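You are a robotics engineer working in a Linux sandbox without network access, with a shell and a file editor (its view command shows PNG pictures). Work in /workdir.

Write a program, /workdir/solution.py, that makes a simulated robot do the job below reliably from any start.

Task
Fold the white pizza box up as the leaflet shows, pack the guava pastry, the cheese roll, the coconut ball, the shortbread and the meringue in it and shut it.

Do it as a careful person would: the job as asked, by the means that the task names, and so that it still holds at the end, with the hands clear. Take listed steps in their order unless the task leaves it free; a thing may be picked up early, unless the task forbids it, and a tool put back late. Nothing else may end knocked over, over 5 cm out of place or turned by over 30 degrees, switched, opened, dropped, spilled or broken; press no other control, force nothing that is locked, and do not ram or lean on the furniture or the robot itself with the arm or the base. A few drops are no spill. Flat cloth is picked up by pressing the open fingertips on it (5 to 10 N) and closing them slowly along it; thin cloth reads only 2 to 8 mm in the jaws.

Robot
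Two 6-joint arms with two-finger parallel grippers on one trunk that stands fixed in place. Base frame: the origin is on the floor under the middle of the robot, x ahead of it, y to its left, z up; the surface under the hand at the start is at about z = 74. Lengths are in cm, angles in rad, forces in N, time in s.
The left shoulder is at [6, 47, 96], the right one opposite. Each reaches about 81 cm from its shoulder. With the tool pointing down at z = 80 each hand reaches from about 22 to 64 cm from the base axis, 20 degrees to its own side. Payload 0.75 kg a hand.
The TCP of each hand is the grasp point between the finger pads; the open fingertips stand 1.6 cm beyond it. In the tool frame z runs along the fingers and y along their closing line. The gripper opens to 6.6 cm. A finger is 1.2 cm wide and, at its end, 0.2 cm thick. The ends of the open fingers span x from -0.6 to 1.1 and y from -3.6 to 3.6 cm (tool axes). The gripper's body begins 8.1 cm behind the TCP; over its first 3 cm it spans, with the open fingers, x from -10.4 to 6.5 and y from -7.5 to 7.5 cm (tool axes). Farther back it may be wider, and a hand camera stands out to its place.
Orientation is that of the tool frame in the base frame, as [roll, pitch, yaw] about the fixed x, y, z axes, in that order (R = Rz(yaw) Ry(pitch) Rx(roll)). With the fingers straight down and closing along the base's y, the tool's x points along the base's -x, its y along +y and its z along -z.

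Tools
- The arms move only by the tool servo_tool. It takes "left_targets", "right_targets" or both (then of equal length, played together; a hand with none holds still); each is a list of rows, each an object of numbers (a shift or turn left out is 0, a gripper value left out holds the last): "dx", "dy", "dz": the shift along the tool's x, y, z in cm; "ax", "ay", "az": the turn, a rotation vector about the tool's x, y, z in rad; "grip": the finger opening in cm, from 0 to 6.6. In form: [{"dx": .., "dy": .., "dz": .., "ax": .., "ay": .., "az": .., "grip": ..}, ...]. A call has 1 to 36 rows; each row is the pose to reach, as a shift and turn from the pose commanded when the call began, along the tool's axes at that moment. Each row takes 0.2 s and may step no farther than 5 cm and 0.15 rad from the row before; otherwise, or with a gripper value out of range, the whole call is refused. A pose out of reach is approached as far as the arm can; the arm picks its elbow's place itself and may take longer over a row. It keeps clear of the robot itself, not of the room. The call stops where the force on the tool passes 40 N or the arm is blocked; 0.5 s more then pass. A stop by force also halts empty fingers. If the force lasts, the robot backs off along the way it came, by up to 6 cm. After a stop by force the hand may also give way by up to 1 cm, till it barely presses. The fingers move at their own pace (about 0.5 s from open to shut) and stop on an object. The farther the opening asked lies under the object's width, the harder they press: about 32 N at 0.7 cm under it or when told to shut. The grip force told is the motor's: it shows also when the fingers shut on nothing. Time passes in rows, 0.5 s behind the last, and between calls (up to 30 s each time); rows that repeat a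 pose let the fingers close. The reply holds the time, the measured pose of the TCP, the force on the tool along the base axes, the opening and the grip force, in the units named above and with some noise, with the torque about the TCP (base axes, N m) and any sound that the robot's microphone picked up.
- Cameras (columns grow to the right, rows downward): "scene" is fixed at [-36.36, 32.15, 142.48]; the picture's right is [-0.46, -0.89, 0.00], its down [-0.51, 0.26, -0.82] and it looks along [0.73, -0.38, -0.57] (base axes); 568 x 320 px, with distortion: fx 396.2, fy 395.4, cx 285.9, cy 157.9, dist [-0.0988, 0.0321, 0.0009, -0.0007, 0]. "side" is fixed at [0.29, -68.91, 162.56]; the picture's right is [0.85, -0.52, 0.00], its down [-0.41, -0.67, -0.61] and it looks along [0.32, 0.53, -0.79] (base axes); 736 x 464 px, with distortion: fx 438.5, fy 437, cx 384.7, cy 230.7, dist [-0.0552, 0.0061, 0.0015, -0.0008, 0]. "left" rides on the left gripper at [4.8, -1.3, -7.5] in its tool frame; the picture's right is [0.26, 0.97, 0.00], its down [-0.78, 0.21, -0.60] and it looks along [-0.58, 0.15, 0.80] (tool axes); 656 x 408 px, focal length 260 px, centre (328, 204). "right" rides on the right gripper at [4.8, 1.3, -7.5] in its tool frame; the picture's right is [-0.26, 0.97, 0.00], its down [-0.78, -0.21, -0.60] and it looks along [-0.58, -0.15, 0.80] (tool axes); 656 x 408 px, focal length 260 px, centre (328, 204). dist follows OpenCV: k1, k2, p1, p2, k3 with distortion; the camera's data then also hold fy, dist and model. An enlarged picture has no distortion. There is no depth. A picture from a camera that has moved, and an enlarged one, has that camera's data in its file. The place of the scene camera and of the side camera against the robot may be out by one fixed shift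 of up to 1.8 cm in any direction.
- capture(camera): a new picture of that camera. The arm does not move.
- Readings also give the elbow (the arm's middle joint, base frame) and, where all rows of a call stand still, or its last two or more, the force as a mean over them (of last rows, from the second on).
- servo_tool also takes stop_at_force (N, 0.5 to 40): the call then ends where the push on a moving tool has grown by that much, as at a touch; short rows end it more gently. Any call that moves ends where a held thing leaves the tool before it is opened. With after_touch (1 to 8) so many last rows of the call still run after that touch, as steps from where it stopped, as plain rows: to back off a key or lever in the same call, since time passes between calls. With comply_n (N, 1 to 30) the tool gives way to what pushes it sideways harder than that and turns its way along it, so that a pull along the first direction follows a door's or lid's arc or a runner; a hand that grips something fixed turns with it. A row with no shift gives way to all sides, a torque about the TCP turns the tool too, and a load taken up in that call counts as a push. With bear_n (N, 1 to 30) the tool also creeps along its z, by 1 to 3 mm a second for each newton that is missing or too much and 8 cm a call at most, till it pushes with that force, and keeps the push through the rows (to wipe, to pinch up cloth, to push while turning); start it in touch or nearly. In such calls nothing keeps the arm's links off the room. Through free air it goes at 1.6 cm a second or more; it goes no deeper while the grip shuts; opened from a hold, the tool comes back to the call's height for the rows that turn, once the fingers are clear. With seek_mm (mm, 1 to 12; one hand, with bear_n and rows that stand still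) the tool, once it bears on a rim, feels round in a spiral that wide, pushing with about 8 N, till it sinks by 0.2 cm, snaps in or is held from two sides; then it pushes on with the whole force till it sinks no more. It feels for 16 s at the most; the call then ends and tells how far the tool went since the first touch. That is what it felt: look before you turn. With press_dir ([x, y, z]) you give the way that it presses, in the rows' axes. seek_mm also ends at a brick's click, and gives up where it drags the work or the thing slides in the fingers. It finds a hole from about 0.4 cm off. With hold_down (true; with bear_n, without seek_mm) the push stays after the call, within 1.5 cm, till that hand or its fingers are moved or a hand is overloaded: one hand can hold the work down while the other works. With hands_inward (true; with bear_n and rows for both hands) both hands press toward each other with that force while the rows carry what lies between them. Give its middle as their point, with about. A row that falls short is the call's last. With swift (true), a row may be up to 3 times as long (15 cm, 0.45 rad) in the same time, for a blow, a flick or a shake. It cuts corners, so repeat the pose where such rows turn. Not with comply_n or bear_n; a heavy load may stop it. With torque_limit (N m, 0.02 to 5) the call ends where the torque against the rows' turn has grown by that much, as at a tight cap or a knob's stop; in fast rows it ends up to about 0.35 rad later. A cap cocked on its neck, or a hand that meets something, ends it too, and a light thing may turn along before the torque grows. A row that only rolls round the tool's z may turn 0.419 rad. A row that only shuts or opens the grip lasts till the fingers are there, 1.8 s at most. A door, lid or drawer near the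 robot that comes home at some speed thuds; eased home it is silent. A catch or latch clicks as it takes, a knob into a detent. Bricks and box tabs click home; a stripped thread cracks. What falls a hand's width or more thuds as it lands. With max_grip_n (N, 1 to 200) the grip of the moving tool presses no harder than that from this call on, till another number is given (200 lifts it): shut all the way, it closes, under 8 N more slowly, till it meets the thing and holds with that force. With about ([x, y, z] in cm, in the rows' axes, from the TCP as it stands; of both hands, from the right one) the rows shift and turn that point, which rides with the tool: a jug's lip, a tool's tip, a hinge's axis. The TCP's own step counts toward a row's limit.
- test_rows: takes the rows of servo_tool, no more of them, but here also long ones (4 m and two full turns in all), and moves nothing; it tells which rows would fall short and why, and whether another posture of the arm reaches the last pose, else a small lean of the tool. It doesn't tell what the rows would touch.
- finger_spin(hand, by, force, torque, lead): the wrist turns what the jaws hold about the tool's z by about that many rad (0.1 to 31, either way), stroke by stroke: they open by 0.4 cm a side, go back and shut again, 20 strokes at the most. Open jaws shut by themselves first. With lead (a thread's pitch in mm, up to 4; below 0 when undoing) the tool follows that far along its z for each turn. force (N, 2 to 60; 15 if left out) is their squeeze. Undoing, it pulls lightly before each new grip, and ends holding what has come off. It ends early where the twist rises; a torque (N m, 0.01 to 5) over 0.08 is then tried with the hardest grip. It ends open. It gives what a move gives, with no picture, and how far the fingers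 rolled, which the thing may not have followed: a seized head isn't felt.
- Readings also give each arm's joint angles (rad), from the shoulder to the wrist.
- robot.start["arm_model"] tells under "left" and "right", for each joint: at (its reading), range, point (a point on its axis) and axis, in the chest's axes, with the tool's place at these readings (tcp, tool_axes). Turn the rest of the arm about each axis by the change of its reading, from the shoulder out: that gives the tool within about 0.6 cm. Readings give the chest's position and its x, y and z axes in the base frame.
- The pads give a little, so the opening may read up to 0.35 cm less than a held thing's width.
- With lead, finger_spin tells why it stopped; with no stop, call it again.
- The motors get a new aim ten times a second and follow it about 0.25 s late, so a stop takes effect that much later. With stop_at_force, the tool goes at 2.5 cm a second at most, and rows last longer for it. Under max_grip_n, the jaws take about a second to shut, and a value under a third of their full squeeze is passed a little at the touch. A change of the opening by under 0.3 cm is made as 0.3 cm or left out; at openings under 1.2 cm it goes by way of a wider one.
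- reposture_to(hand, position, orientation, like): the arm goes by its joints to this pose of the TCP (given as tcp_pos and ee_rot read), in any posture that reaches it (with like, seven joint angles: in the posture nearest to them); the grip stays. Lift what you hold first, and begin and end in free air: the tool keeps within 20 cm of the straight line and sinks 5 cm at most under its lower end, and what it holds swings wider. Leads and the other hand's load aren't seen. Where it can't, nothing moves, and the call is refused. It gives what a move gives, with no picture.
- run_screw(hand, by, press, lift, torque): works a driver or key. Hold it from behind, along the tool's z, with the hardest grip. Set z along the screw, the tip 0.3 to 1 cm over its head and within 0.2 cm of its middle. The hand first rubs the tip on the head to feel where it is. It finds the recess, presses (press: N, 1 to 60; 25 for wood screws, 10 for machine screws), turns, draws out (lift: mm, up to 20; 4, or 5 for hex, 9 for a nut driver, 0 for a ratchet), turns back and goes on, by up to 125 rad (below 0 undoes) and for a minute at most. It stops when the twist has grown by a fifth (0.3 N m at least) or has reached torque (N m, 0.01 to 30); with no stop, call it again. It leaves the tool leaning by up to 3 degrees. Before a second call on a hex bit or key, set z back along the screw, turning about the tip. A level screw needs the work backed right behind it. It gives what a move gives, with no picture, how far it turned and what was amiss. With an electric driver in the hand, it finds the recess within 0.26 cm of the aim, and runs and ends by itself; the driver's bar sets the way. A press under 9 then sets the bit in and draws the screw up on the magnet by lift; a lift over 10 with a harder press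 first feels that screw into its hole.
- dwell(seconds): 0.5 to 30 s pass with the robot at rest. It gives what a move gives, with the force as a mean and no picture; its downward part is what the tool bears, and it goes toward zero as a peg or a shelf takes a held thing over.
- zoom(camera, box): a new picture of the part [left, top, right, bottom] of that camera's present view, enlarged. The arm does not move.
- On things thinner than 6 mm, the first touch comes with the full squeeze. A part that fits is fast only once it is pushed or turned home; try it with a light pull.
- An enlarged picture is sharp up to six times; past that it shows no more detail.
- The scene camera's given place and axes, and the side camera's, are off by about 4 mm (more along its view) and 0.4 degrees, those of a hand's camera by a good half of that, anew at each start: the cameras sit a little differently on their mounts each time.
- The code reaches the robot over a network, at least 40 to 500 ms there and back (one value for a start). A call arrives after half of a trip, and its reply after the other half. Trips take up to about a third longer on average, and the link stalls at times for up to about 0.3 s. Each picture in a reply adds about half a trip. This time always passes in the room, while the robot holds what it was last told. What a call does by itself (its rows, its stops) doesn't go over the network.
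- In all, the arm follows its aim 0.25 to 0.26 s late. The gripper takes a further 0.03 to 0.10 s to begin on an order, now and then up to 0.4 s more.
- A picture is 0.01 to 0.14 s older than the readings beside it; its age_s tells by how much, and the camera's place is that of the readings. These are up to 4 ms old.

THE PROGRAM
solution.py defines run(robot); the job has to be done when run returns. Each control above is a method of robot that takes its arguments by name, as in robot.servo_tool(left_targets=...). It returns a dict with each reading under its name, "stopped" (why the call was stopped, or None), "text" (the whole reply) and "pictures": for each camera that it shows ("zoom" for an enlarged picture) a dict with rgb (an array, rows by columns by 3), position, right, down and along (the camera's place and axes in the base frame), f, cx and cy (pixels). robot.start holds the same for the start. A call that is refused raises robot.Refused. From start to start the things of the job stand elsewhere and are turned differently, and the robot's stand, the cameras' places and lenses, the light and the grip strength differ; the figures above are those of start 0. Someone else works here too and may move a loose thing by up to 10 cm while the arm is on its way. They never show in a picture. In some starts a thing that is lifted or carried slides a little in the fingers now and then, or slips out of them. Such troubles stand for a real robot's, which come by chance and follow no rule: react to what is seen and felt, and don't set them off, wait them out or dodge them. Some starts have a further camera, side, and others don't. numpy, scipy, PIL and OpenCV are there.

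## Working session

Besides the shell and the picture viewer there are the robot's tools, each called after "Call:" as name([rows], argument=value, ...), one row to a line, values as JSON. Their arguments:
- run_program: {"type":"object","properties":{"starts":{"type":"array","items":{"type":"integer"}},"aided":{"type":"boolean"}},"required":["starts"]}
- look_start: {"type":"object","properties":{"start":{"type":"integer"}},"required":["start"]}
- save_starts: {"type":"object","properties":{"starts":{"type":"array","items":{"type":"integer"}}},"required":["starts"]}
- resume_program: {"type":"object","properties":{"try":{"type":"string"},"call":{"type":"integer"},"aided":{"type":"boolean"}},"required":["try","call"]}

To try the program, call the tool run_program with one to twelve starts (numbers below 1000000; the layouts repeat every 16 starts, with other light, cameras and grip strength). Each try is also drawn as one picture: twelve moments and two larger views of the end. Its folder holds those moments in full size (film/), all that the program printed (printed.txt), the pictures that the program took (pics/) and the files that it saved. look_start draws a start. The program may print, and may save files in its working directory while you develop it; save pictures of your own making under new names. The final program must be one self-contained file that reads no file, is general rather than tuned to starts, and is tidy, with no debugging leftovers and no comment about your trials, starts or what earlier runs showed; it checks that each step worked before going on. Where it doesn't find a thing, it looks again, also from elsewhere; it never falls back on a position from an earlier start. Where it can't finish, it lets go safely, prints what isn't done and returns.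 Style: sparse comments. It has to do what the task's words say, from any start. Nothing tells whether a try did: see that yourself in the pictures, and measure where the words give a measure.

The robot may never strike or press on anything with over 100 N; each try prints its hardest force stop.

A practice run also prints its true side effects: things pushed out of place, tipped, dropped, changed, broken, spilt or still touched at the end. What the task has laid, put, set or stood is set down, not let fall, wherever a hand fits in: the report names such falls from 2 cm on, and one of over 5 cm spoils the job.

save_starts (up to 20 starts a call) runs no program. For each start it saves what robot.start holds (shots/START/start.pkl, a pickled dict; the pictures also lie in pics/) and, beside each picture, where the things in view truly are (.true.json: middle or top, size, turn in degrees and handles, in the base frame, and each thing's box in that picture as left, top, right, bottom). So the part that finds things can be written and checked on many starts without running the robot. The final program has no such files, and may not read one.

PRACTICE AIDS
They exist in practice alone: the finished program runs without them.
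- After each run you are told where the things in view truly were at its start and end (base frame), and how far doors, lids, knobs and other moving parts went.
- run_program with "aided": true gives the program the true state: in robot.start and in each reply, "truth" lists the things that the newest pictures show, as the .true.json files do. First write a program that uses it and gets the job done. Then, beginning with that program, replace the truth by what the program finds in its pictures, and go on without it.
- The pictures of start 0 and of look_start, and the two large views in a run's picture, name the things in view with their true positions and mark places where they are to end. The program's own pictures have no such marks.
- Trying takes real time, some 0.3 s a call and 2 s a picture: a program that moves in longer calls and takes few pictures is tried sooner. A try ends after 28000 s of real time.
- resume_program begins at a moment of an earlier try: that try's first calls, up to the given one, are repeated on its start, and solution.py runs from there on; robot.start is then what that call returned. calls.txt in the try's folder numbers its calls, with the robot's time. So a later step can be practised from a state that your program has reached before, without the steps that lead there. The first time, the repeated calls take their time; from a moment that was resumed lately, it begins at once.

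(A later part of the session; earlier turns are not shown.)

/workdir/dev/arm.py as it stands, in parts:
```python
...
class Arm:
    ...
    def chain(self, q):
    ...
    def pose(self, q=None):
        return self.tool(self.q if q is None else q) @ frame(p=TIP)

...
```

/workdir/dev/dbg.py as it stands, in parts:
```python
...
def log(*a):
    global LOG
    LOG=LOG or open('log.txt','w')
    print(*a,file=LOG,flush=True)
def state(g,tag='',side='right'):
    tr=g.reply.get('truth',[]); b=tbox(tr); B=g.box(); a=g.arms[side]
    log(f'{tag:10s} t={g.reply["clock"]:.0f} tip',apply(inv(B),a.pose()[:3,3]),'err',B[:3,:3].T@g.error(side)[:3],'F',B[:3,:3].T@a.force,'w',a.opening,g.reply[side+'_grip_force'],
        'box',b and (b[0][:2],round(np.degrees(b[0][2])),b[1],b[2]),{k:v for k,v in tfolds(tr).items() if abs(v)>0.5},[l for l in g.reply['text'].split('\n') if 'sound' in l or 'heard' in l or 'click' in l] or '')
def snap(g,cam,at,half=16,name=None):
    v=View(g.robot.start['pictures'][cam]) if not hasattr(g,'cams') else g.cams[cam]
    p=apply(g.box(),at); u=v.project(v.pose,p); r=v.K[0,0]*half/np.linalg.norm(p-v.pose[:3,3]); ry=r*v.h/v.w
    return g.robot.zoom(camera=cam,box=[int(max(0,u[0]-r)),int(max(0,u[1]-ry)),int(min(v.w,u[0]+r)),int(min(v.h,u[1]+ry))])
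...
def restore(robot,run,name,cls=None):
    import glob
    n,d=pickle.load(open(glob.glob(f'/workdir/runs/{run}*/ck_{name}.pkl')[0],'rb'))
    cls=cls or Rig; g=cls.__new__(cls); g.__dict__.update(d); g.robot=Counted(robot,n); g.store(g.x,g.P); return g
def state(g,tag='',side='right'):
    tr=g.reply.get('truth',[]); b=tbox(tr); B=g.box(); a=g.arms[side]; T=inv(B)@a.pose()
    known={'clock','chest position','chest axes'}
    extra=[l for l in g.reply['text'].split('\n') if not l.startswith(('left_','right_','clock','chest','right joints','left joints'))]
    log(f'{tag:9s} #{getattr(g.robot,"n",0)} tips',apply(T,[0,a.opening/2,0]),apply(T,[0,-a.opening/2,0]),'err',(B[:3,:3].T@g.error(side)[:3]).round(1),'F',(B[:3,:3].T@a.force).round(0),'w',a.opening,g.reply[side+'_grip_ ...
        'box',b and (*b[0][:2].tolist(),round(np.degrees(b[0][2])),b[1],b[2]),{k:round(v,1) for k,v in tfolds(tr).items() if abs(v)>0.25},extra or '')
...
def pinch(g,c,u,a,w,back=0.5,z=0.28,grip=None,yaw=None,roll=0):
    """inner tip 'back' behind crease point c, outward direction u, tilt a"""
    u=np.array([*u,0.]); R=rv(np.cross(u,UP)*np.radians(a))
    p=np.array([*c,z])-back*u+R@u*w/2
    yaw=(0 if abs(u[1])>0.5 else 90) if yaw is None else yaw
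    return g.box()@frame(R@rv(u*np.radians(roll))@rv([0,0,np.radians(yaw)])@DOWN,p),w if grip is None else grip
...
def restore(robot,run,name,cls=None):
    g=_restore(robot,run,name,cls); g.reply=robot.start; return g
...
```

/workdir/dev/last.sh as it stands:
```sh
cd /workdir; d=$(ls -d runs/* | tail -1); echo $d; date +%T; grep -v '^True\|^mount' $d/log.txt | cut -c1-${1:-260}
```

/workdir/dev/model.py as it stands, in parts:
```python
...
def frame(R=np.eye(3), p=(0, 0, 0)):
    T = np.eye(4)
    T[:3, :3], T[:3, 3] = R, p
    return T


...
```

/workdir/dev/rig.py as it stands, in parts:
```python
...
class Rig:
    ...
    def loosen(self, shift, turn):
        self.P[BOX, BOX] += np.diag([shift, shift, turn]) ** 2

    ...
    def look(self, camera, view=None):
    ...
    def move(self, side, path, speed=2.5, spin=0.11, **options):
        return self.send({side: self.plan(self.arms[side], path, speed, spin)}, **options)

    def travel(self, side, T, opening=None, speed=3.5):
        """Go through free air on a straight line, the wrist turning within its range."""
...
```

```bash
cd /workdir; sh dev/last.sh 400
```

```text
runs/023_start11
07:06:21
--- side+
push      #17 t30 tips [ 9.17 -0.13  0.6 ] [15.74 -0.17  0.04] err [ 0.4 -0.1  0.1] F [10.  5. -1.] w 6.59 0.1 box (41.8, -26.5, -11, 74.2, 0) {} 
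press     #18 t32 tips [ 9.58 -0.14  0.24] [15.83 -0.19 -0.07] err [ 0.3 -0.2  1.8] F [-9. -5. 27.] w 6.26 0.1 box (41.8, -26.5, -11, 74.2, 0) {} 
close     #19 t34 tips [ 9.77 -0.1   0.21] [15.81 -0.15 -0.06] err [ 0.4 -0.1  2.3] F [-10.  -9.  31.] w 6.05 11.4 box (41.9, -26.5, -11, 74.1, 0) {'side+': 0.3} 
(2, 8.2, 6.01, 10.4, 26) (2, 8.3, 5.98, 17.9, 34) (7, 14.6, 5.94, 17.3, 35) (10, 18.4, 5.9, 16.2, 33) (13, 22.6, 5.87, 14.6, 31) (16, 26.1, 5.83, 14.2, 33) (20, 8.0, 4.54, 0.0, 24)
up        #27 t44 tips [10.08  0.07  2.96] [16.67  0.1   2.95] err [-0.1  0.1 -0. ] F [-8. -5.  2.] w 6.59 0.1 box (42.0, -26.1, -10, 74.1, 0) {'side+': 8.0} 
--- side-
push      #31 t51 tips [-15.35   0.05   0.08] [-8.79  0.09  0.67] err [-0.   0.1  0.2] F [-4. -4.  2.] w 6.59 0.1 box (42.5, -26.2, -11, 74.2, 0) {'side+': 8.0} 
press     #32 t53 tips [-15.36   0.06  -0.09] [-8.79  0.12  0.38] err [0. 0. 0.] F [0. 1. 6.] w 6.59 0.1 box (42.5, -26.2, -11, 74.2, 0) {'side+': 8.0} ['stopped in row 8 (right hand): the force on the tool passed its limit ']
close     #33 t55 tips [-15.35   0.04  -0.08] [-9.67  0.12  0.27] err [0. 0. 0.] F [-1.  1.  6.] w 5.69 1.3 box (42.5, -26.2, -11, 74.2, 0) {'side+': 8.0} ['stopped in row 8 (right hand): the force on the tool passed its limit ']
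(2, 1.2, 4.9, 0.0, 1)
up        #35 t58 tips [-16.8   -0.31   2.89] [-10.21  -0.32   2.91] err [-0.1 -0.3 -0.1] F [ 3.  4. -5.] w 6.59 0.0 box (42.9, -26.5, -11, 74.1, 0) {'side-': 1.2} 
--- wing+
push      #39 t65 tips [  8.01 -24.9    0.61] [ 14.58 -24.91   0.14] err [0.5 0.1 0.2] F [11.  1.  0.] w 6.59 0.0 box (42.9, -26.5, -11, 74.1, 0) {'side+': 8.0} 
press     #40 t68 tips [  8.39 -24.98   0.26] [ 14.65 -24.99  -0.01] err [0.3 0.  1.8] F [-12.  -0.  33.] w 6.26 0.1 box (42.9, -26.5, -11, 74.1, 0) {'side+': 8.0} 
close     #41 t69 tips [  8.58 -24.94   0.41] [ 14.8  -24.96   0.18] err [0. 0. 0.] F [2. 0. 3.] w 6.23 1.1 box (42.9, -26.6, -11, 74.2, 0) {'side+': 8.0} ['stopped in row 4 (right hand): the force on the tool passed its limit ']
(2, 0.9, 5.98, 0.1, 1)
up        #43 t73 tips [  9.6  -25.09   2.73] [ 16.19 -25.05   2.7 ] err [-0.1 -0.1 -0.3] F [-2.  1. -4.] w 6.59 0.0 box (42.9, -26.6, -11, 74.2, 0) {'wing+': 0.9, 'side+': 8.0} 
--- flap
push      #47 t81 tips [  0.25 -30.37   0.65] [  0.17 -36.94   0.1 ] err [ 0.2 -0.7  0.2] F [ 3. -5.  1.] w 6.59 0.3 box (42.9, -26.6, -11, 74.2, 0) {'wing+': 0.9, 'side+': 8.0} 
press     #48 t83 tips [  0.24 -30.46   0.49] [  0.14 -36.99   0.08] err [0. 0. 0.] F [-0.  2.  7.] w 6.55 0.1 box (42.9, -26.6, -11, 74.2, 0) {'wing+': 0.9, 'side+': 8.0} ['stopped in row 8 (right hand): the force on the tool passed its limit ']
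close     #49 t85 tips [  0.3  -30.54   0.41] [  0.21 -37.06   0.08] err [0. 0. 0.] F [-1.  3.  8.] w 6.52 0.1 box (43.0, -26.5, -11, 74.2, 0) {'flap': 0.3, 'wing+': 0.9, 'side+': 8.0} ['stopped in row 9 (right hand): the force on the tool passed its limit ']
(2, 1.2, 5.83, 1.4, 6)
up        #51 t88 tips [  0.   -32.03   2.87] [  0.02 -38.62   2.94] err [ 0.  -0.2 -0.1] F [ 1.  0. -4.] w 6.59 0.0 box (43.0, -26.5, -11, 74.2, 0) {'flap': 1.2, 'wing+': 0.9, 'wing-': 0.4} 
88.35672307014465
```

```bash
cd /workdir
cat > solution.py <<'E'
import sys; sys.path.insert(0,'/workdir/dev')
from dbg import *
def run(robot):
    g=restore(robot,'021','75'); t0=time.time(); arm=g.arms['right']; data=[]
    def rec(tag):
        state(g,tag); data.append((arm.aim+arm.bias+arm.band*arm.way,arm.q,arm.force,np.array(g.reply['right_ft_torque']),arm.chain(arm.q)[1],arm.way.copy()))
        pickle.dump(data,open('data.pkl','wb'))
    P=lambda *a,**k: pinch(g,(13.6,-9.32),(0,-1),*a,**k)
    g.move('right',[(frame(p=[0,0,3])@arm.pose(),None)]); rec('up')
    g.travel('right',*P(0,6.6,back=2.5,z=9)); rec('over'); g.loosen(.5,0.02); g.look('right')
    g.move('right',[P(0,6.6,back=2.5,z=1)]); rec('down'); g.move('right',[P(0,6.6,back=2.5,z=-1)],0.3); rec('press')
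    g.move('right',[P(0,4,back=2.5,z=-1),P(25,3,back=2.5,z=-1)],0.3,0.06,max_grip_n=200); rec('fold')
    g.robot.dwell(seconds=25); g.move('right',[P(25,3,back=2.5,z=-1)]); rec('held')
    g.move('right',[P(0,4,back=2.5,z=-1),P(0,6.6,back=2.5,z=-1)],0.3,0.06); rec('released')
    g.move('right',[P(0,6.6,back=2.5,z=1),P(0,6.6,back=3.8,z=1)]); rec('shift');  g.move('right',[P(0,6.6,back=3.8,z=-1)],0.3); rec('press')
    for a,w in((0,4.2),(30,4.2),(30,3),(30,2),(20,1.5),(20,1)):
        g.move('right',[P(a,w,back=3.8,z=-1)],0.3,0.08); rec(f'sweep{a},{w}')
    snap(g,'side',[13,-9,3])
    g.move('right',[P(30,3,back=3.8,z=-1),P(30,4.2,back=3.8,z=-1),P(0,6.6,back=3.8,z=0.5)],0.3,0.08); rec('released')
    g.move('right',[P(0,6.6,back=3.8,z=8)]); rec('up')
    log(time.time()-t0)
E
```

```text
(no output)
```

Call:
resume_program(try="021_start11", call=75, aided=true)

```text
start 11: the program ran to its end; ended at 188 s after 20 calls; force stops 0; side effects: none; picture: runs/024_start11/film.png
truly, at the start (base frame, cm): white pizza box middle [42.0, -26.5, 74.1], turned 168.0 degrees; guava pastry middle [40.4, 18.2, 75.4], turned -109.0 degrees; white pizza box inside top [42.0, -26.6, 74.3], turned 168.0 degrees; cheese roll middle [37.8, 10.2, 75.5], turned -109.0 degrees; coconut ball middle [48.4, 14.8, 75.8], turned -114.0 degrees; shortbread middle [47.8, 5.9, 75.3], turned -114.0 degrees; meringue middle [56.3, 11.3, 75.9], turned -112.0 degrees; white pizza box right front ear middle [31.2, -11.8, 74.1], turned to -0.0 degrees (shut 90.0, open 0.0); white pizza box right side middle [28.7, -23.8, 74.1], turned to 0.0 degrees (shut 90.0, open 0.0); white pizza box front wall middle [44.5, -14.6, 74.1], turned to -0.0 degrees (shut 90.0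, open 0.0); white pizza box wall top middle [45.0, -12.0, 74.1], turned to -0.0 degrees (shut 90.0, open 0.0); white pizza box inner wall middle [45.5, -9.3, 74.1], turned to 0.0 degrees (shut 90.0, open 0.0); baking sheet middle [46.7, 10.9, 74.4], turned -113.0 degrees; white pizza box right back ear middle [26.3, -35.5, 74.1], turned to 0.0 degrees (shut 90.0, open 0.0); white pizza box back wall middle [39.6, -38.3, 74.1], turned to -0.0 degrees (shut 90.0, open 0.0); white pizza box left front ear middle [57.8, -17.2, 74.1], turned to -0.0 degrees (shut 90.0, open 0.0)
truly, at the end (base frame, cm): white pizza box middle [44.6, -25.4, 74.2], turned 171.0 degrees; guava pastry middle [40.4, 18.2, 75.4], turned -109.0 degrees; white pizza box inside top [44.6, -25.6, 74.3], turned 171.0 degrees; cheese roll middle [37.8, 10.2, 75.5], turned -109.0 degrees; coconut ball middle [48.4, 14.8, 75.8], turned -114.0 degrees; shortbread middle [47.8, 5.9, 75.3], turned -114.0 degrees; meringue middle [56.3, 11.3, 75.9], turned -112.0 degrees; white pizza box left back ear middle [56.5, -37.1, 76.8], turned to 80.1 degrees (shut 90.0, open 0.0); white pizza box left side middle [58.0, -27.4, 74.2], turned to 0.0 degrees (shut 90.0, open 0.0); white pizza box back wall middle [42.8, -37.4, 74.2], turned to -0.0 degrees (shut 90.0, open 0.0); white pizza box left lid wing middle [53.5, -51.0, 74.2], turned to 0.1 degrees (shut 90.0, open 0.0); white pizza box lid middle [41.1, -48.8, 74.1], turned to 0.0 degrees (shut 90.0, open 0.0); white pizza box left front ear middle [59.8, -15.3, 74.2], turned to 0.0 degrees (shut 90.0, open 0.0); leaflet middle [80.8, -35.9, 87.3], turned -84.0 degrees; white pizza box front wall middle [46.4, -13.5, 74.2], turned to 0.0 degrees (shut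 90.0, open 0.0); white pizza box right back ear middle [29.4, -35.3, 74.2], turned to 0.1 degrees (shut 90.0, open 0.0)
truly, parts that move: white pizza box right front ear turns from 90 (shut) to 0 (open) degrees: -0 at the start, -0 to -0 on the way, -0 at the end; white pizza box right side turns from 90 (shut) to 0 (open) degrees: 0 at the start, 0 to 0 on the way, 0 at the end; white pizza box front wall turns from 90 (shut) to 0 (open) degrees: -0 at the start, -0 to 0.1 on the way, 0 at the end; white pizza box wall top turns from 90 (shut) to 0 (open) degrees: -0 at the start, -0 to -0 on the way, 0 at the end; white pizza box inner wall turns from 90 (shut) to 0 (open) degrees: 0 at the start, 0 to 0 on the way, 0 at the end; white pizza box right back ear turns from 90 (shut) to 0 (open) degrees: 0 at the start, 0 to 0.1 on the way, 0.1 at the end; white pizza box back wall turns from 90 (shut) to 0 (open) degrees: -0 at the start, -0 to 0.1 on the way, -0 at the end; white pizza box left front ear turns from 90 (shut) to 0 (open) degrees: -0 at the start, -0 to -0 on the way, 0 at the end
```

```bash
cd /workdir; sh dev/last.sh 400; cat > dev/an4.py <<'E'
import pickle,glob,numpy as np
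np.set_printoptions(precision=2,suppress=True,linewidth=200)
d=pickle.load(open(sorted(glob.glob('/workdir/runs/*/data.pkl'))[-1],'rb'))
dq=np.array([x[0]-x[1] for x in d]); tau=np.array([-x[4].T@np.r_[x[2]/100,x[3]] for x in d])
for a,b in zip(dq,tau): print(np.degrees(a),b)
for j in range(6):
    A=np.c_[dq[:,j],np.ones(len(dq))]; c=np.linalg.lstsq(A,tau[:,j],rcond=None)[0]; print(j,c,np.std(A@c-tau[:,j]))
E
python dev/an4.py
```

```text
runs/024_start11
07:11:29
up        #76 t131 tips [ 10.86 -10.91  11.25] [ 17.45 -10.93  11.49] err [ 0.1 -0.2  0.1] F [-0.  0. -3.] w 6.59 0.1 box (43.2, -26.0, -8, 74.2, 0) {'bear+': 63.8} 
over      #77 t135 tips [13.84 -6.91  9.51] [ 13.82 -13.5    9.52] err [ 0.2 -0.1  0.5] F [-3. -2.  2.] w 6.59 0.0 box (43.2, -26.0, -8, 74.2, 0) {'bear+': 63.8} 
down      #79 t136 tips [13.8  -6.86  1.24] [ 13.76 -13.45   1.24] err [ 0.2 -0.   0.2] F [2. 1. 2.] w 6.59 0.1 box (43.2, -26.0, -8, 74.2, 0) {'bear+': 63.8} 
press     #80 t139 tips [13.9  -6.83  0.27] [ 13.85 -13.35   0.26] err [0.3 0.  1.3] F [-9. -4. 17.] w 6.52 0.0 box (43.3, -26.0, -8, 74.2, 0) {'bear+': 63.8} 
fold      #81 t142 tips [14.19 -6.94  0.31] [14.17 -9.64  1.6 ] err [ 0.6 -0.1  1.3] F [-8. -4. 14.] w 2.99 0.0 box (43.7, -26.1, -8, 74.2, 0) {'bear+': 104.6} 
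held      #83 t168 tips [14.28 -6.91  0.33] [14.27 -9.56  1.62] err [ 0.7 -0.1  1.3] F [-4. -1. 13.] w 2.95 0.0 box (43.8, -26.1, -8, 74.1, 0) {'bear+': 105.1} 
released  #84 t172 tips [14.4  -6.33  0.28] [ 14.39 -12.92   0.19] err [0.8 0.5 1.2] F [5. 3. 3.] w 6.59 0.1 box (43.9, -25.7, -7, 74.1, 0) {'bear+': 63.9} 
shift     #85 t173 tips [13.56 -5.52  0.97] [ 13.56 -12.11   0.98] err [-0.  0. -0.] F [-8. -4.  1.] w 6.59 0.0 box (43.8, -25.8, -7, 74.2, 0) {'bear+': 63.9} 
press     #86 t175 tips [13.96 -5.41  0.23] [ 13.96 -11.96   0.23] err [0.4 0.1 1.2] F [-11.  -5.  16.] w 6.55 0.0 box (44.1, -25.7, -7, 74.1, 0) {'bear+': 63.9} 
sweep0,4.2 #87 t177 tips [14.16 -5.57  0.25] [14.14 -9.67  0.23] err [0.6 0.  1.2] F [-11.  -6.  15.] w 4.1 0.0 box (44.3, -25.9, -8, 74.1, 0) {'bear+': 79.6} 
sweep30,4.2 #88 t179 tips [14.18 -5.56  0.33] [14.16 -9.03  2.38] err [0.6 0.  1.3] F [-11.  -5.  13.] w 4.03 0.1 box (44.3, -25.9, -8, 74.1, 0) {'bear+': 107.2} 
sweep30,3 #89 t180 tips [14.2  -5.78  0.33] [14.18 -8.25  1.81] err [ 0.6 -0.2  1.3] F [-13.  -7.  14.] w 2.88 0.1 box (44.3, -26.0, -8, 74.1, 0) {'bear+': 123.9} 
sweep30,2 #90 t181 tips [14.24 -5.88  0.36] [14.22 -7.48  1.32] err [ 0.6 -0.3  1.3] F [-12.  -7.  14.] w 1.87 0.1 box (44.3, -26.0, -8, 74.1, 0) {'bear+': 149.5} 
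sweep20,1.5 #91 t182 tips [14.43 -5.81  0.8 ] [14.41 -7.49  1.43] err [ 0.8 -0.4  1.9] F [ 2.  4. 10.] w 1.8 11.8 box (44.6, -25.9, -8, 74.2, 0) {'bear+': 144.0} 
sweep20,1 #92 t184 tips [14.8  -6.12  1.14] [14.79 -7.4   1.62] err [ 1.2 -0.8  2.2] F [-11.  -6.  24.] w 1.37 13.8 box (45.0, -25.5, -9, 74.2, 0) {'bear+': 136.2} 
released  #94 t187 tips [13.92 -5.76  0.52] [ 13.89 -12.35   0.55] err [ 0.3 -0.2  0. ] F [10.  4. -4.] w 6.59 0.0 box (44.6, -25.4, -9, 74.2, 0) {'bear+': 80.1} 
up        #95 t188 tips [13.57 -5.74  7.89] [ 13.59 -12.33   7.89] err [-0.  -0.2 -0.1] F [-1.  1. -4.] w 6.59 0.0 box (44.6, -25.4, -9, 74.2, 0) {'bear+': 80.1} 
119.42862963676453
[ 0.42 -0.11  0.    0.29  0.11  0.15] [-0.15 -1.55 -0.95 -0.08 -0.05  0.06]
[ 0.45  1.78  0.66  0.55 -0.36  0.23] [ 0.18  0.35 -0.7   0.11 -0.75  0.07]
[ 0.45  1.5   1.09  0.37 -0.33  0.06] [-0.12  1.28  1.04  0.12  0.24  0.12]
[ 0.48  2.58  1.16  0.21 -1.54  0.12] [ 0.49  6.69  0.64 -0.1  -1.93  0.17]
[ 0.52  2.29  0.94  0.72 -1.07  0.67] [ 0.14  5.04  0.11  0.28 -2.43  0.18]
[ 0.38  2.2   1.1   1.08 -1.05  0.49] [ 0.02  5.85  1.69  0.57 -1.44  0.16]
[-0.34  0.98  1.55 -0.1  -0.14 -0.45] [-0.73  2.51  2.75 -0.41  1.21 -0.11]
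[ 0.44  1.22  0.41  0.25 -0.32  0.52] [ 0.47 -1.28 -2.91  0.13 -1.63  0.05]
[ 0.42  2.41  0.89  0.35 -1.47  0.33] [ 0.16  5.64 -0.5  -0.09 -2.45  0.24]
[ 0.72  2.45  0.81  0.14 -0.84  0.54] [ 0.54  5.28 -0.71  0.01 -2.37  0.18]
[ 0.37  2.1   1.2   0.79 -1.13  0.75] [ 0.37  4.25 -0.75  0.15 -2.98  0.19]
[ 0.55  1.84  1.6   1.16 -1.71  0.82] [ 0.5   4.32 -1.08  0.24 -3.43  0.2 ]
[ 0.7   1.9   1.54  1.29 -1.66  0.76] [ 0.73  4.6  -0.86  0.54 -3.44  0.23]
[ 0.19  1.31  1.79  1.3  -1.81 -0.37] [-1.43  5.55  3.06  0.48 -0.32 -0.02]
[ 1.04  3.26  0.84  1.79 -1.21  0.32] [ 0.73  9.57  1.51  1.32 -3.63  0.1 ]
[ 0.03 -0.36  1.46  0.59 -0.44 -0.6 ] [-0.29  0.02  2.78 -0.03  2.   -0.05]
[ 0.06 -0.35  0.45  0.11 -0.43  0.09] [-0.72 -1.97 -1.29 -0.32 -0.16 -0.05]
0 [83.95 -0.54] 0.36248338382206335
1 [154.66  -0.99] 1.6605847367291193
2 [120.2   -1.93] 1.3028318314034533
3 [40.18 -0.28] 0.15777139284517683
4 [104.64   0.27] 1.216354966241839
5 [11.94  0.05] 0.05993159066453373
```

```bash
cd /workdir && ls -la . dev && wc -l dev/*.py
```

```text
.:
total 5260
drwxr-xr-x  7 agent agent    4096 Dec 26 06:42 .
drwxr-xr-x 22 root  root     4096 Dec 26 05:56 ..
-rw-r--r--  1 agent agent 3855158 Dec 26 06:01 all_scene.png
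drwxr-xr-x  3 agent agent    4096 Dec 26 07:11 dev
drwxr-xr-x  2 agent agent    4096 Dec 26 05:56 pics
drwxr-xr-x 26 agent agent    4096 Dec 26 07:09 runs
drwxr-xr-x 18 agent agent    4096 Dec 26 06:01 shots
-rw-r--r--  1 agent agent    1506 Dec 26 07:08 solution.py
drwxr-xr-x  3 agent agent    4096 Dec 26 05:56 start0
-rw-r--r--  1 agent agent 1487411 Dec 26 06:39 v.png

dev:
total 5824
drwxr-xr-x 3 agent agent    4096 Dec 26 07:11 .
drwxr-xr-x 7 agent agent    4096 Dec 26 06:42 ..
drwxr-xr-x 2 agent agent    4096 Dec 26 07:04 __pycache__
-rw-r--r-- 1 agent agent    1005 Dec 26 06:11 an1.py
-rw-r--r-- 1 agent agent    2112 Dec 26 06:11 an2.py
-rw-r--r-- 1 agent agent     987 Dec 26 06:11 an3.py
-rw-r--r-- 1 agent agent     443 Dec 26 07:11 an4.py
-rw-r--r-- 1 agent agent    4261 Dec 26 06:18 arm.py
-rw-r--r-- 1 agent agent    1466 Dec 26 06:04 base0.py
-rw-r--r-- 1 agent agent    6636 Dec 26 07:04 dbg.py
-rw-r--r-- 1 agent agent    2600 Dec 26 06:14 fingerfit.py
-rw-r--r-- 1 agent agent    2048 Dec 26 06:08 fit0.py
-rw-r--r-- 1 agent agent     116 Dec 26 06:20 last.sh
-rw-r--r-- 1 agent agent    1457 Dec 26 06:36 lay.py
-rw-r--r-- 1 agent agent    8027 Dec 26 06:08 model.py
-rw-r--r-- 1 agent agent 5864528 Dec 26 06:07 mosaic.npy
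-rw-r--r-- 1 agent agent   13349 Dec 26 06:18 rig.py
-rw-r--r-- 1 agent agent    1025 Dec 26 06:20 sheet.py
-rw-r--r-- 1 agent agent    1480 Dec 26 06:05 util.py
   20 dev/an1.py
   38 dev/an2.py
   19 dev/an3.py
    7 dev/an4.py
  104 dev/arm.py
   29 dev/base0.py
   95 dev/dbg.py
   42 dev/fingerfit.py
   37 dev/fit0.py
   20 dev/lay.py
  192 dev/model.py
  286 dev/rig.py
   16 dev/sheet.py
   29 dev/util.py
  934 total
```

```bash
cd /workdir && cat dev/model.py dev/arm.py
```

```text
import numpy as np
import cv2
from scipy.spatial.transform import Rotation as Rot

THICK = 0.28
UP = np.array([0.0, 0.0, 1.0])


def rv(v):
    return Rot.from_rotvec(v).as_matrix()


def rvec(R):
    return Rot.from_matrix(R).as_rotvec()


def frame(R=np.eye(3), p=(0, 0, 0)):
    T = np.eye(4)
    T[:3, :3], T[:3, 3] = R, p
    return T


def apply(T, P):
    return np.asarray(P, float) @ T[:3, :3].T + T[:3, 3]


def turn_about(point, vec):
    R = rv(vec)
    return frame(R, np.asarray(point, float) - R @ np.asarray(point, float))


def both(half):
    return half + [(-x, y) for x, y in half[::-1]]


def make_panels():
    """name: (parent, point on the crease, way the panel lies from it, flat outline)"""
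    p = {
        'base': (None, (0, 0), (0, 1), both([(11.15, -9.65), (11.15, 9.65)])),
        'front': ('base', (0, 9.65), (0, 1), both([(11.25, 9.65), (11.25, 14.45)])),
        'top': ('front', (0, 14.45), (0, 1), both([(10.87, 14.45), (10.85, 15.14)])),
        'inner': ('top', (0, 15.14), (0, 1), both([(10.85, 15.14), (10.55, 19.72)])),
        'back': ('base', (0, -9.65), (0, -1), both([(11.15, -14.45), (11.15, -9.65)])),
        'lid': ('back', (0, -14.45), (0, -1), both([(10.7, -32.78), (10.7, -14.45)])),
        'flap': ('lid', (0, -32.78), (0, -1), both([(9.03, -36.9), (10.22, -32.78)])),
    }
    wing = [(10.7, -32.22), (14.7, -30.7), (14.7, -19.55), (13.95, -18.0), (13.1, -16.75),
            (12.25, -15.85), (11.45, -15.3), (10.7, -15.12)]
    front_ear = [(11.45, 9.32), (15.73, 9.32), (15.73, 13.27), (14.7, 15.3), (11.45, 15.3)]
    back_ear = [(11.45, -14.95), (14.75, -14.95), (15.73, -12.95), (15.73, -9.32), (11.45, -9.32)]
    side = [(11.15, -9.38), (15.95, -9.38), (15.95, 9.38), (11.15, 9.38)]
    for s, n in ((1, '+'), (-1, '-')):
        def put(poly):
            return [(s * x, y) for x, y in poly[::s]]
        p['side' + n] = ('base', (s * 11.15, 0), (s, 0), put(side))
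        p['fear' + n] = ('side' + n, (s * 13.6, 9.32), (0, 1), put(front_ear))
        p['bear' + n] = ('side' + n, (s * 13.6, -9.32), (0, -1), put(back_ear))
        p['wing' + n] = ('lid', (s * 10.65, -23.6), (s, 0), put(wing))
    return p


PANELS = make_panels()
SLOTS = [[(s * x, y) for x, y in [(4.34, 8.75), (4.34, 9.2), (7.96, 9.2), (7.96, 8.75)][::s]]
         for s in (1, -1)]


def panel_frames(folds):
    """Where each panel's flat coordinates lie in the box frame, for folds in degrees."""
    F = {'base': frame(p=(0, 0, THICK / 2))}
    for name, (parent, point, way, _) in PANELS.items():
        if parent:
            axis = np.array([way[1], -way[0], 0.0]) * np.radians(folds.get(name, 0.0))
            F[name] = F[parent] @ turn_about((*point, 0), axis)
    return F


def make_prisms():
    out = {}
    for name, (_, _, _, poly) in PANELS.items():
        a = np.array(poly)
        d = np.roll(a, -1, 0) - a
        n = np.c_[d[:, 1], -d[:, 0], 0 * d[:, 0]] / np.linalg.norm(d, axis=1)[:, None]
        out[name] = (np.vstack([UP, -UP, n]), np.r_[THICK / 2, THICK / 2, (n[:, :2] * a).sum(1)])
    return out


PRISMS = make_prisms()


def cast(F, eye, rays):
    """Depth, panel number and face normal where each ray meets the box."""
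    depth = np.full(len(rays), np.inf)
    which = np.full(len(rays), -1)
    face = np.zeros(len(rays), int)
    normal = np.zeros((len(rays), 3))
    for k, (name, (n, d)) in enumerate(PRISMS.items()):
        n = n @ F[name][:3, :3].T
        gap = d + n @ (F[name][:3, 3] - eye)
        rate = rays @ n.T
        t = gap / np.where(abs(rate) < 1e-9, 1e-9, rate)
        entry = np.where(rate < 0, t, -np.inf)
        near, far = entry.max(1), np.where(rate >= 0, t, np.inf).min(1)
        hit = (near < far) & (near > 0) & (near < depth)
        depth[hit], which[hit], face[hit] = near[hit], k, entry.argmax(1)[hit]
        normal[hit] = n[face[hit]]
    return depth, which, face, normal


def make_samples(step=0.45):
    names, pts, outs, slot = [], [], [], []
    polys = [(n, v[3], False) for n, v in PANELS.items()] + [('base', s, True) for s in SLOTS]
    for name, poly, is_slot in polys:
        a = np.array(poly)
        for p, q in zip(a, np.roll(a, -1, 0)):
            length = np.linalg.norm(q - p)
            n = max(1, int(length / step))
            for u in (np.arange(n) + 0.5) / n:
                names.append(name)
                pts.append([*(p + u * (q - p)), 0])
                outs.append([(q - p)[1] / length, -(q - p)[0] / length, 0])
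                slot.append(is_slot)
    index = np.array([list(PANELS).index(n) for n in names])
    return index, np.array(pts), np.array(outs), np.array(slot)


S_PANEL, S_POINT, S_OUT, S_SLOT = make_samples()


class View:
    """A picture with its camera; pose is the camera's frame (right, down, along)."""

    def __init__(self, pic):
        self.rgb = np.asarray(pic['rgb'])
        self.h, self.w = self.rgb.shape[:2]
        self.K = np.array([[pic['f'], 0, pic['cx'] - 0.5],
                           [0, pic.get('fy', pic['f']), pic['cy'] - 0.5], [0, 0, 1.0]])
        self.dist = np.array(pic['dist'] if pic.get('dist') is not None else np.zeros(5), float)
        axes = np.c_[pic['right'], pic['down'], pic['along']]
        self.pose = frame(Rot.from_matrix(axes).as_matrix(), pic['position'])

    def project(self, pose, P):
        Q = (np.asarray(P, float) - pose[:3, 3]) @ pose[:3, :3]
        z = np.maximum(Q[..., 2], 1e-3)
        x, y = Q[..., 0] / z, Q[..., 1] / z
        k1, k2, p1, p2, k3 = self.dist
        r = np.minimum(x * x + y * y, 2.0)
        g = 1 + r * (k1 + r * (k2 + r * k3))
        x, y = x * g + 2 * p1 * x * y + p2 * (r + 2 * x * x), y * g + p1 * (r + 2 * y * y) + 2 * p2 * x * y
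        return np.stack([self.K[0, 2] + self.K[0, 0] * x, self.K[1, 2] + self.K[1, 1] * y], -1)

    def rays(self, pose, uv):
        xy = cv2.undistortPoints(np.asarray(uv, float).reshape(-1, 1, 2), self.K, self.dist)[:, 0]
        d = np.c_[xy, np.ones(len(xy))] @ pose[:3, :3].T
        return d / np.linalg.norm(d, axis=1)[:, None]

    def inside(self, uv, margin=2):
        return ((uv[..., 0] >= margin) & (uv[..., 0] < self.w - 1 - margin)
                & (uv[..., 1] >= margin) & (uv[..., 1] < self.h - 1 - margin))


def place_samples(F, index, local):
    M = np.array([F[n] for n in PANELS])[index]
    return np.einsum('nij,nj->ni', M[:, :3, :3], local) + M[:, :3, 3]


def visible_edges(view, pose, folds):
    """Edge points of the faces that the camera sees: panel, flat place, pixel, normal, kind."""
    F = panel_frames(folds)
    eye = pose[:3, 3]
    facing = np.array([np.sign((eye - F[n][:3, 3]) @ F[n][:3, 2]) for n in PANELS])
    local = S_POINT + np.outer(facing[S_PANEL], UP) * THICK / 2
    P = place_samples(F, S_PANEL, local)
    uv = view.project(pose, P)
    along = view.project(pose, place_samples(F, S_PANEL, local + 0.05 * np.cross(UP, S_OUT))) - uv
    out = view.project(pose, place_samples(F, S_PANEL, local + 0.05 * S_OUT)) - uv
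    n = np.c_[along[:, 1], -along[:, 0]] / (np.linalg.norm(along, axis=1)[:, None] + 1e-9)
    n *= np.sign((n * out).sum(1))[:, None]
    keep = np.flatnonzero(view.inside(uv) & ((P - eye) @ pose[:3, 2] > 2))
    if not len(keep):
        return S_PANEL[keep], local[keep], uv[keep], n[keep], keep
    _, which, face, normal = cast(F, eye, view.rays(pose, uv[keep] - 1.2 * n[keep]))
    d1, _, face1, normal1 = cast(F, eye, view.rays(pose, uv[keep] + 1.2 * n[keep]))
    d2, _, _, _ = cast(F, eye, view.rays(pose, uv[keep] + (2 + view.K[0, 0] * THICK / np.linalg.norm(P[keep] - eye, axis=1))[:, None] * n[keep]))
    own = (which == S_PANEL[keep]) & (face < 2)
    behind = d1 - np.linalg.norm(P[keep] - eye, axis=1)
    free = np.isinf(d1) | ((face1 >= 2) & np.isinf(d2)) | S_SLOT[keep]
    step = (behind > 1.0) | (face1 >= 2)
    bend = (normal * normal1).sum(1) < 0.8
    kind = np.where(free, 0, np.where(step, 1, np.where(bend, 2, -1)))
    ok = own & (kind >= 0)
    keep = keep[ok]
    return S_PANEL[keep], local[keep], uv[keep], n[keep], kind[ok]
from model import *

TABLE = 74.0
TIP = np.array([0.3, 0.0, 1.6])
DOWN = np.diag([-1.0, 1.0, -1.0])
JOINTS = [0, 1, 3, 4, 5, 6]
MOUNT = {'left': frame(rv([-0.543, -0.418, 1.264]), [4.76, -1.258, -7.504]),
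         'right': frame(rv([-0.448, -0.582, 1.760]), [4.775, 1.262, -7.464])}


def inv(T):
    return frame(T[:3, :3].T, -T[:3, :3].T @ T[:3, 3])


def gap(A, B):
    """Shift and turn that take pose A to pose B, in the outer frame's axes."""
    return np.r_[B[:3, 3] - A[:3, 3], rvec(B[:3, :3] @ A[:3, :3].T)]


def nudge(T, d):
    return frame(rv(d[3:]) @ T[:3, :3], T[:3, 3] + d[:3])


class Arm:
    """Kinematics of one arm. Poses are those of the point between the fingertips."""

    def __init__(self, side, start):
        m = start['arm_model'][side]
        chest = frame(np.array(start['chest axes']).T, start['chest position'])
        self.side = side
        self.at = np.array(m['at'])[JOINTS]
        self.range = np.array(m['range'])[JOINTS]
        self.point = apply(chest, np.array(m['point'])[JOINTS])
        self.axis = np.array(m['axis'])[JOINTS] @ chest[:3, :3].T
        self.axis /= np.linalg.norm(self.axis, axis=1)[:, None]
        self.cross = [np.cross(np.eye(3), a) for a in self.axis]
        self.home = chest @ frame(Rot.from_matrix(np.array(m['tool_axes']).T).as_matrix(), m['tcp'])
        self.cal = np.zeros(15)
        self.band = np.radians([0.2, 0.55, 0.5, 0.25, 0.2, 0.35])
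        self.bias = np.zeros(6)
        self.way = np.zeros(6)
        self.doubt = np.tile(np.diag(np.radians([0.4, 0.15]) ** 2), (6, 1, 1))
        self.read(start)
        self.aim = self.q.copy()
        self.sent = self.chain(self.q)[0]
        self.grip = self.opening

    def chain(self, q):
        R, p = np.eye(3), np.zeros(3)
        axes, points = np.zeros((6, 3)), np.zeros((6, 3))
        for i, a in enumerate(q - self.at):
            axes[i], points[i] = R @ self.axis[i], R @ self.point[i] + p
            K = self.cross[i]
            R = R @ (np.eye(3) + np.sin(a) * K + (1 - np.cos(a)) * K @ K)
            p = points[i] - R @ self.point[i]
        T = frame(R, p) @ self.home
        return T, np.vstack([np.cross(axes, T[:3, 3] - points).T, axes.T]), points

    def invert(self, T, q, steps=12):
        for _ in range(steps):
            now, J, _ = self.chain(q)
            e = gap(now, T) * [1, 1, 1, 20, 20, 20]
            if e @ e < 1e-5:
                break
            J = J * np.array([1, 1, 1, 20, 20, 20])[:, None]
            step = np.linalg.solve(J.T @ J + 0.05 * np.eye(6), J.T @ e)
            q = q + step / max(1.0, abs(step).max() / 0.4)
        return q, np.linalg.norm(e)

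    def read(self, reply):
        s = self.side
        T = frame(Rot.from_euler('xyz', reply[s + '_ee_rot']).as_matrix(), reply[s + '_tcp_pos'])
        joints = np.array(reply[s + '_joint angles'])[JOINTS]
        self.q = (joints + self.invert(T, joints)[0]) / 2
        self.opening = reply[s + '_opening']
        self.force = np.array(reply[s + '_wrist_force'])

    def tool(self, q, cal=None):
        cal = self.cal if cal is None else cal
        return frame(p=cal[12:]) @ self.chain(q + cal[:6])[0]

    def camera(self, cal=None):
        cal = self.cal if cal is None else cal
        return self.tool(self.q, cal) @ nudge(MOUNT[self.side], np.r_[cal[6:9], cal[9:12]])

    def pose(self, q=None):
        return self.tool(self.q if q is None else q) @ frame(p=TIP)

    def solve(self, T, q, steps=12):
        q, miss = self.invert(frame(p=-self.cal[12:]) @ T @ frame(p=-TIP), q + self.cal[:6], steps)
        return q - self.cal[:6], miss

    def allows(self, q):
        return bool((q > self.range[:, 0] + 0.04).all() and (q < self.range[:, 1] - 0.04).all() and q[2] > 0.36)

    def posture(self, T):
        """Joint angles for a pose with the elbow up and the wrist not flipped, or None."""
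        wrist = T[:3, 3] - 21.6 * T[:3, 2] - self.point[1]
        swing = np.arctan2(wrist[1], wrist[0]) * np.sign(self.axis[0][2])
        q = np.array([swing, 0.3, 1.3, 0.0, 1.5, 0.0])
        q[5] = rvec(self.pose(q)[:3, :3].T @ T[:3, :3])[2]
        q, miss = self.solve(T, q, 40)
        q[5] = (q[5] + np.pi) % (2 * np.pi) - np.pi
        return q if miss < 0.1 and self.allows(q) else None
```

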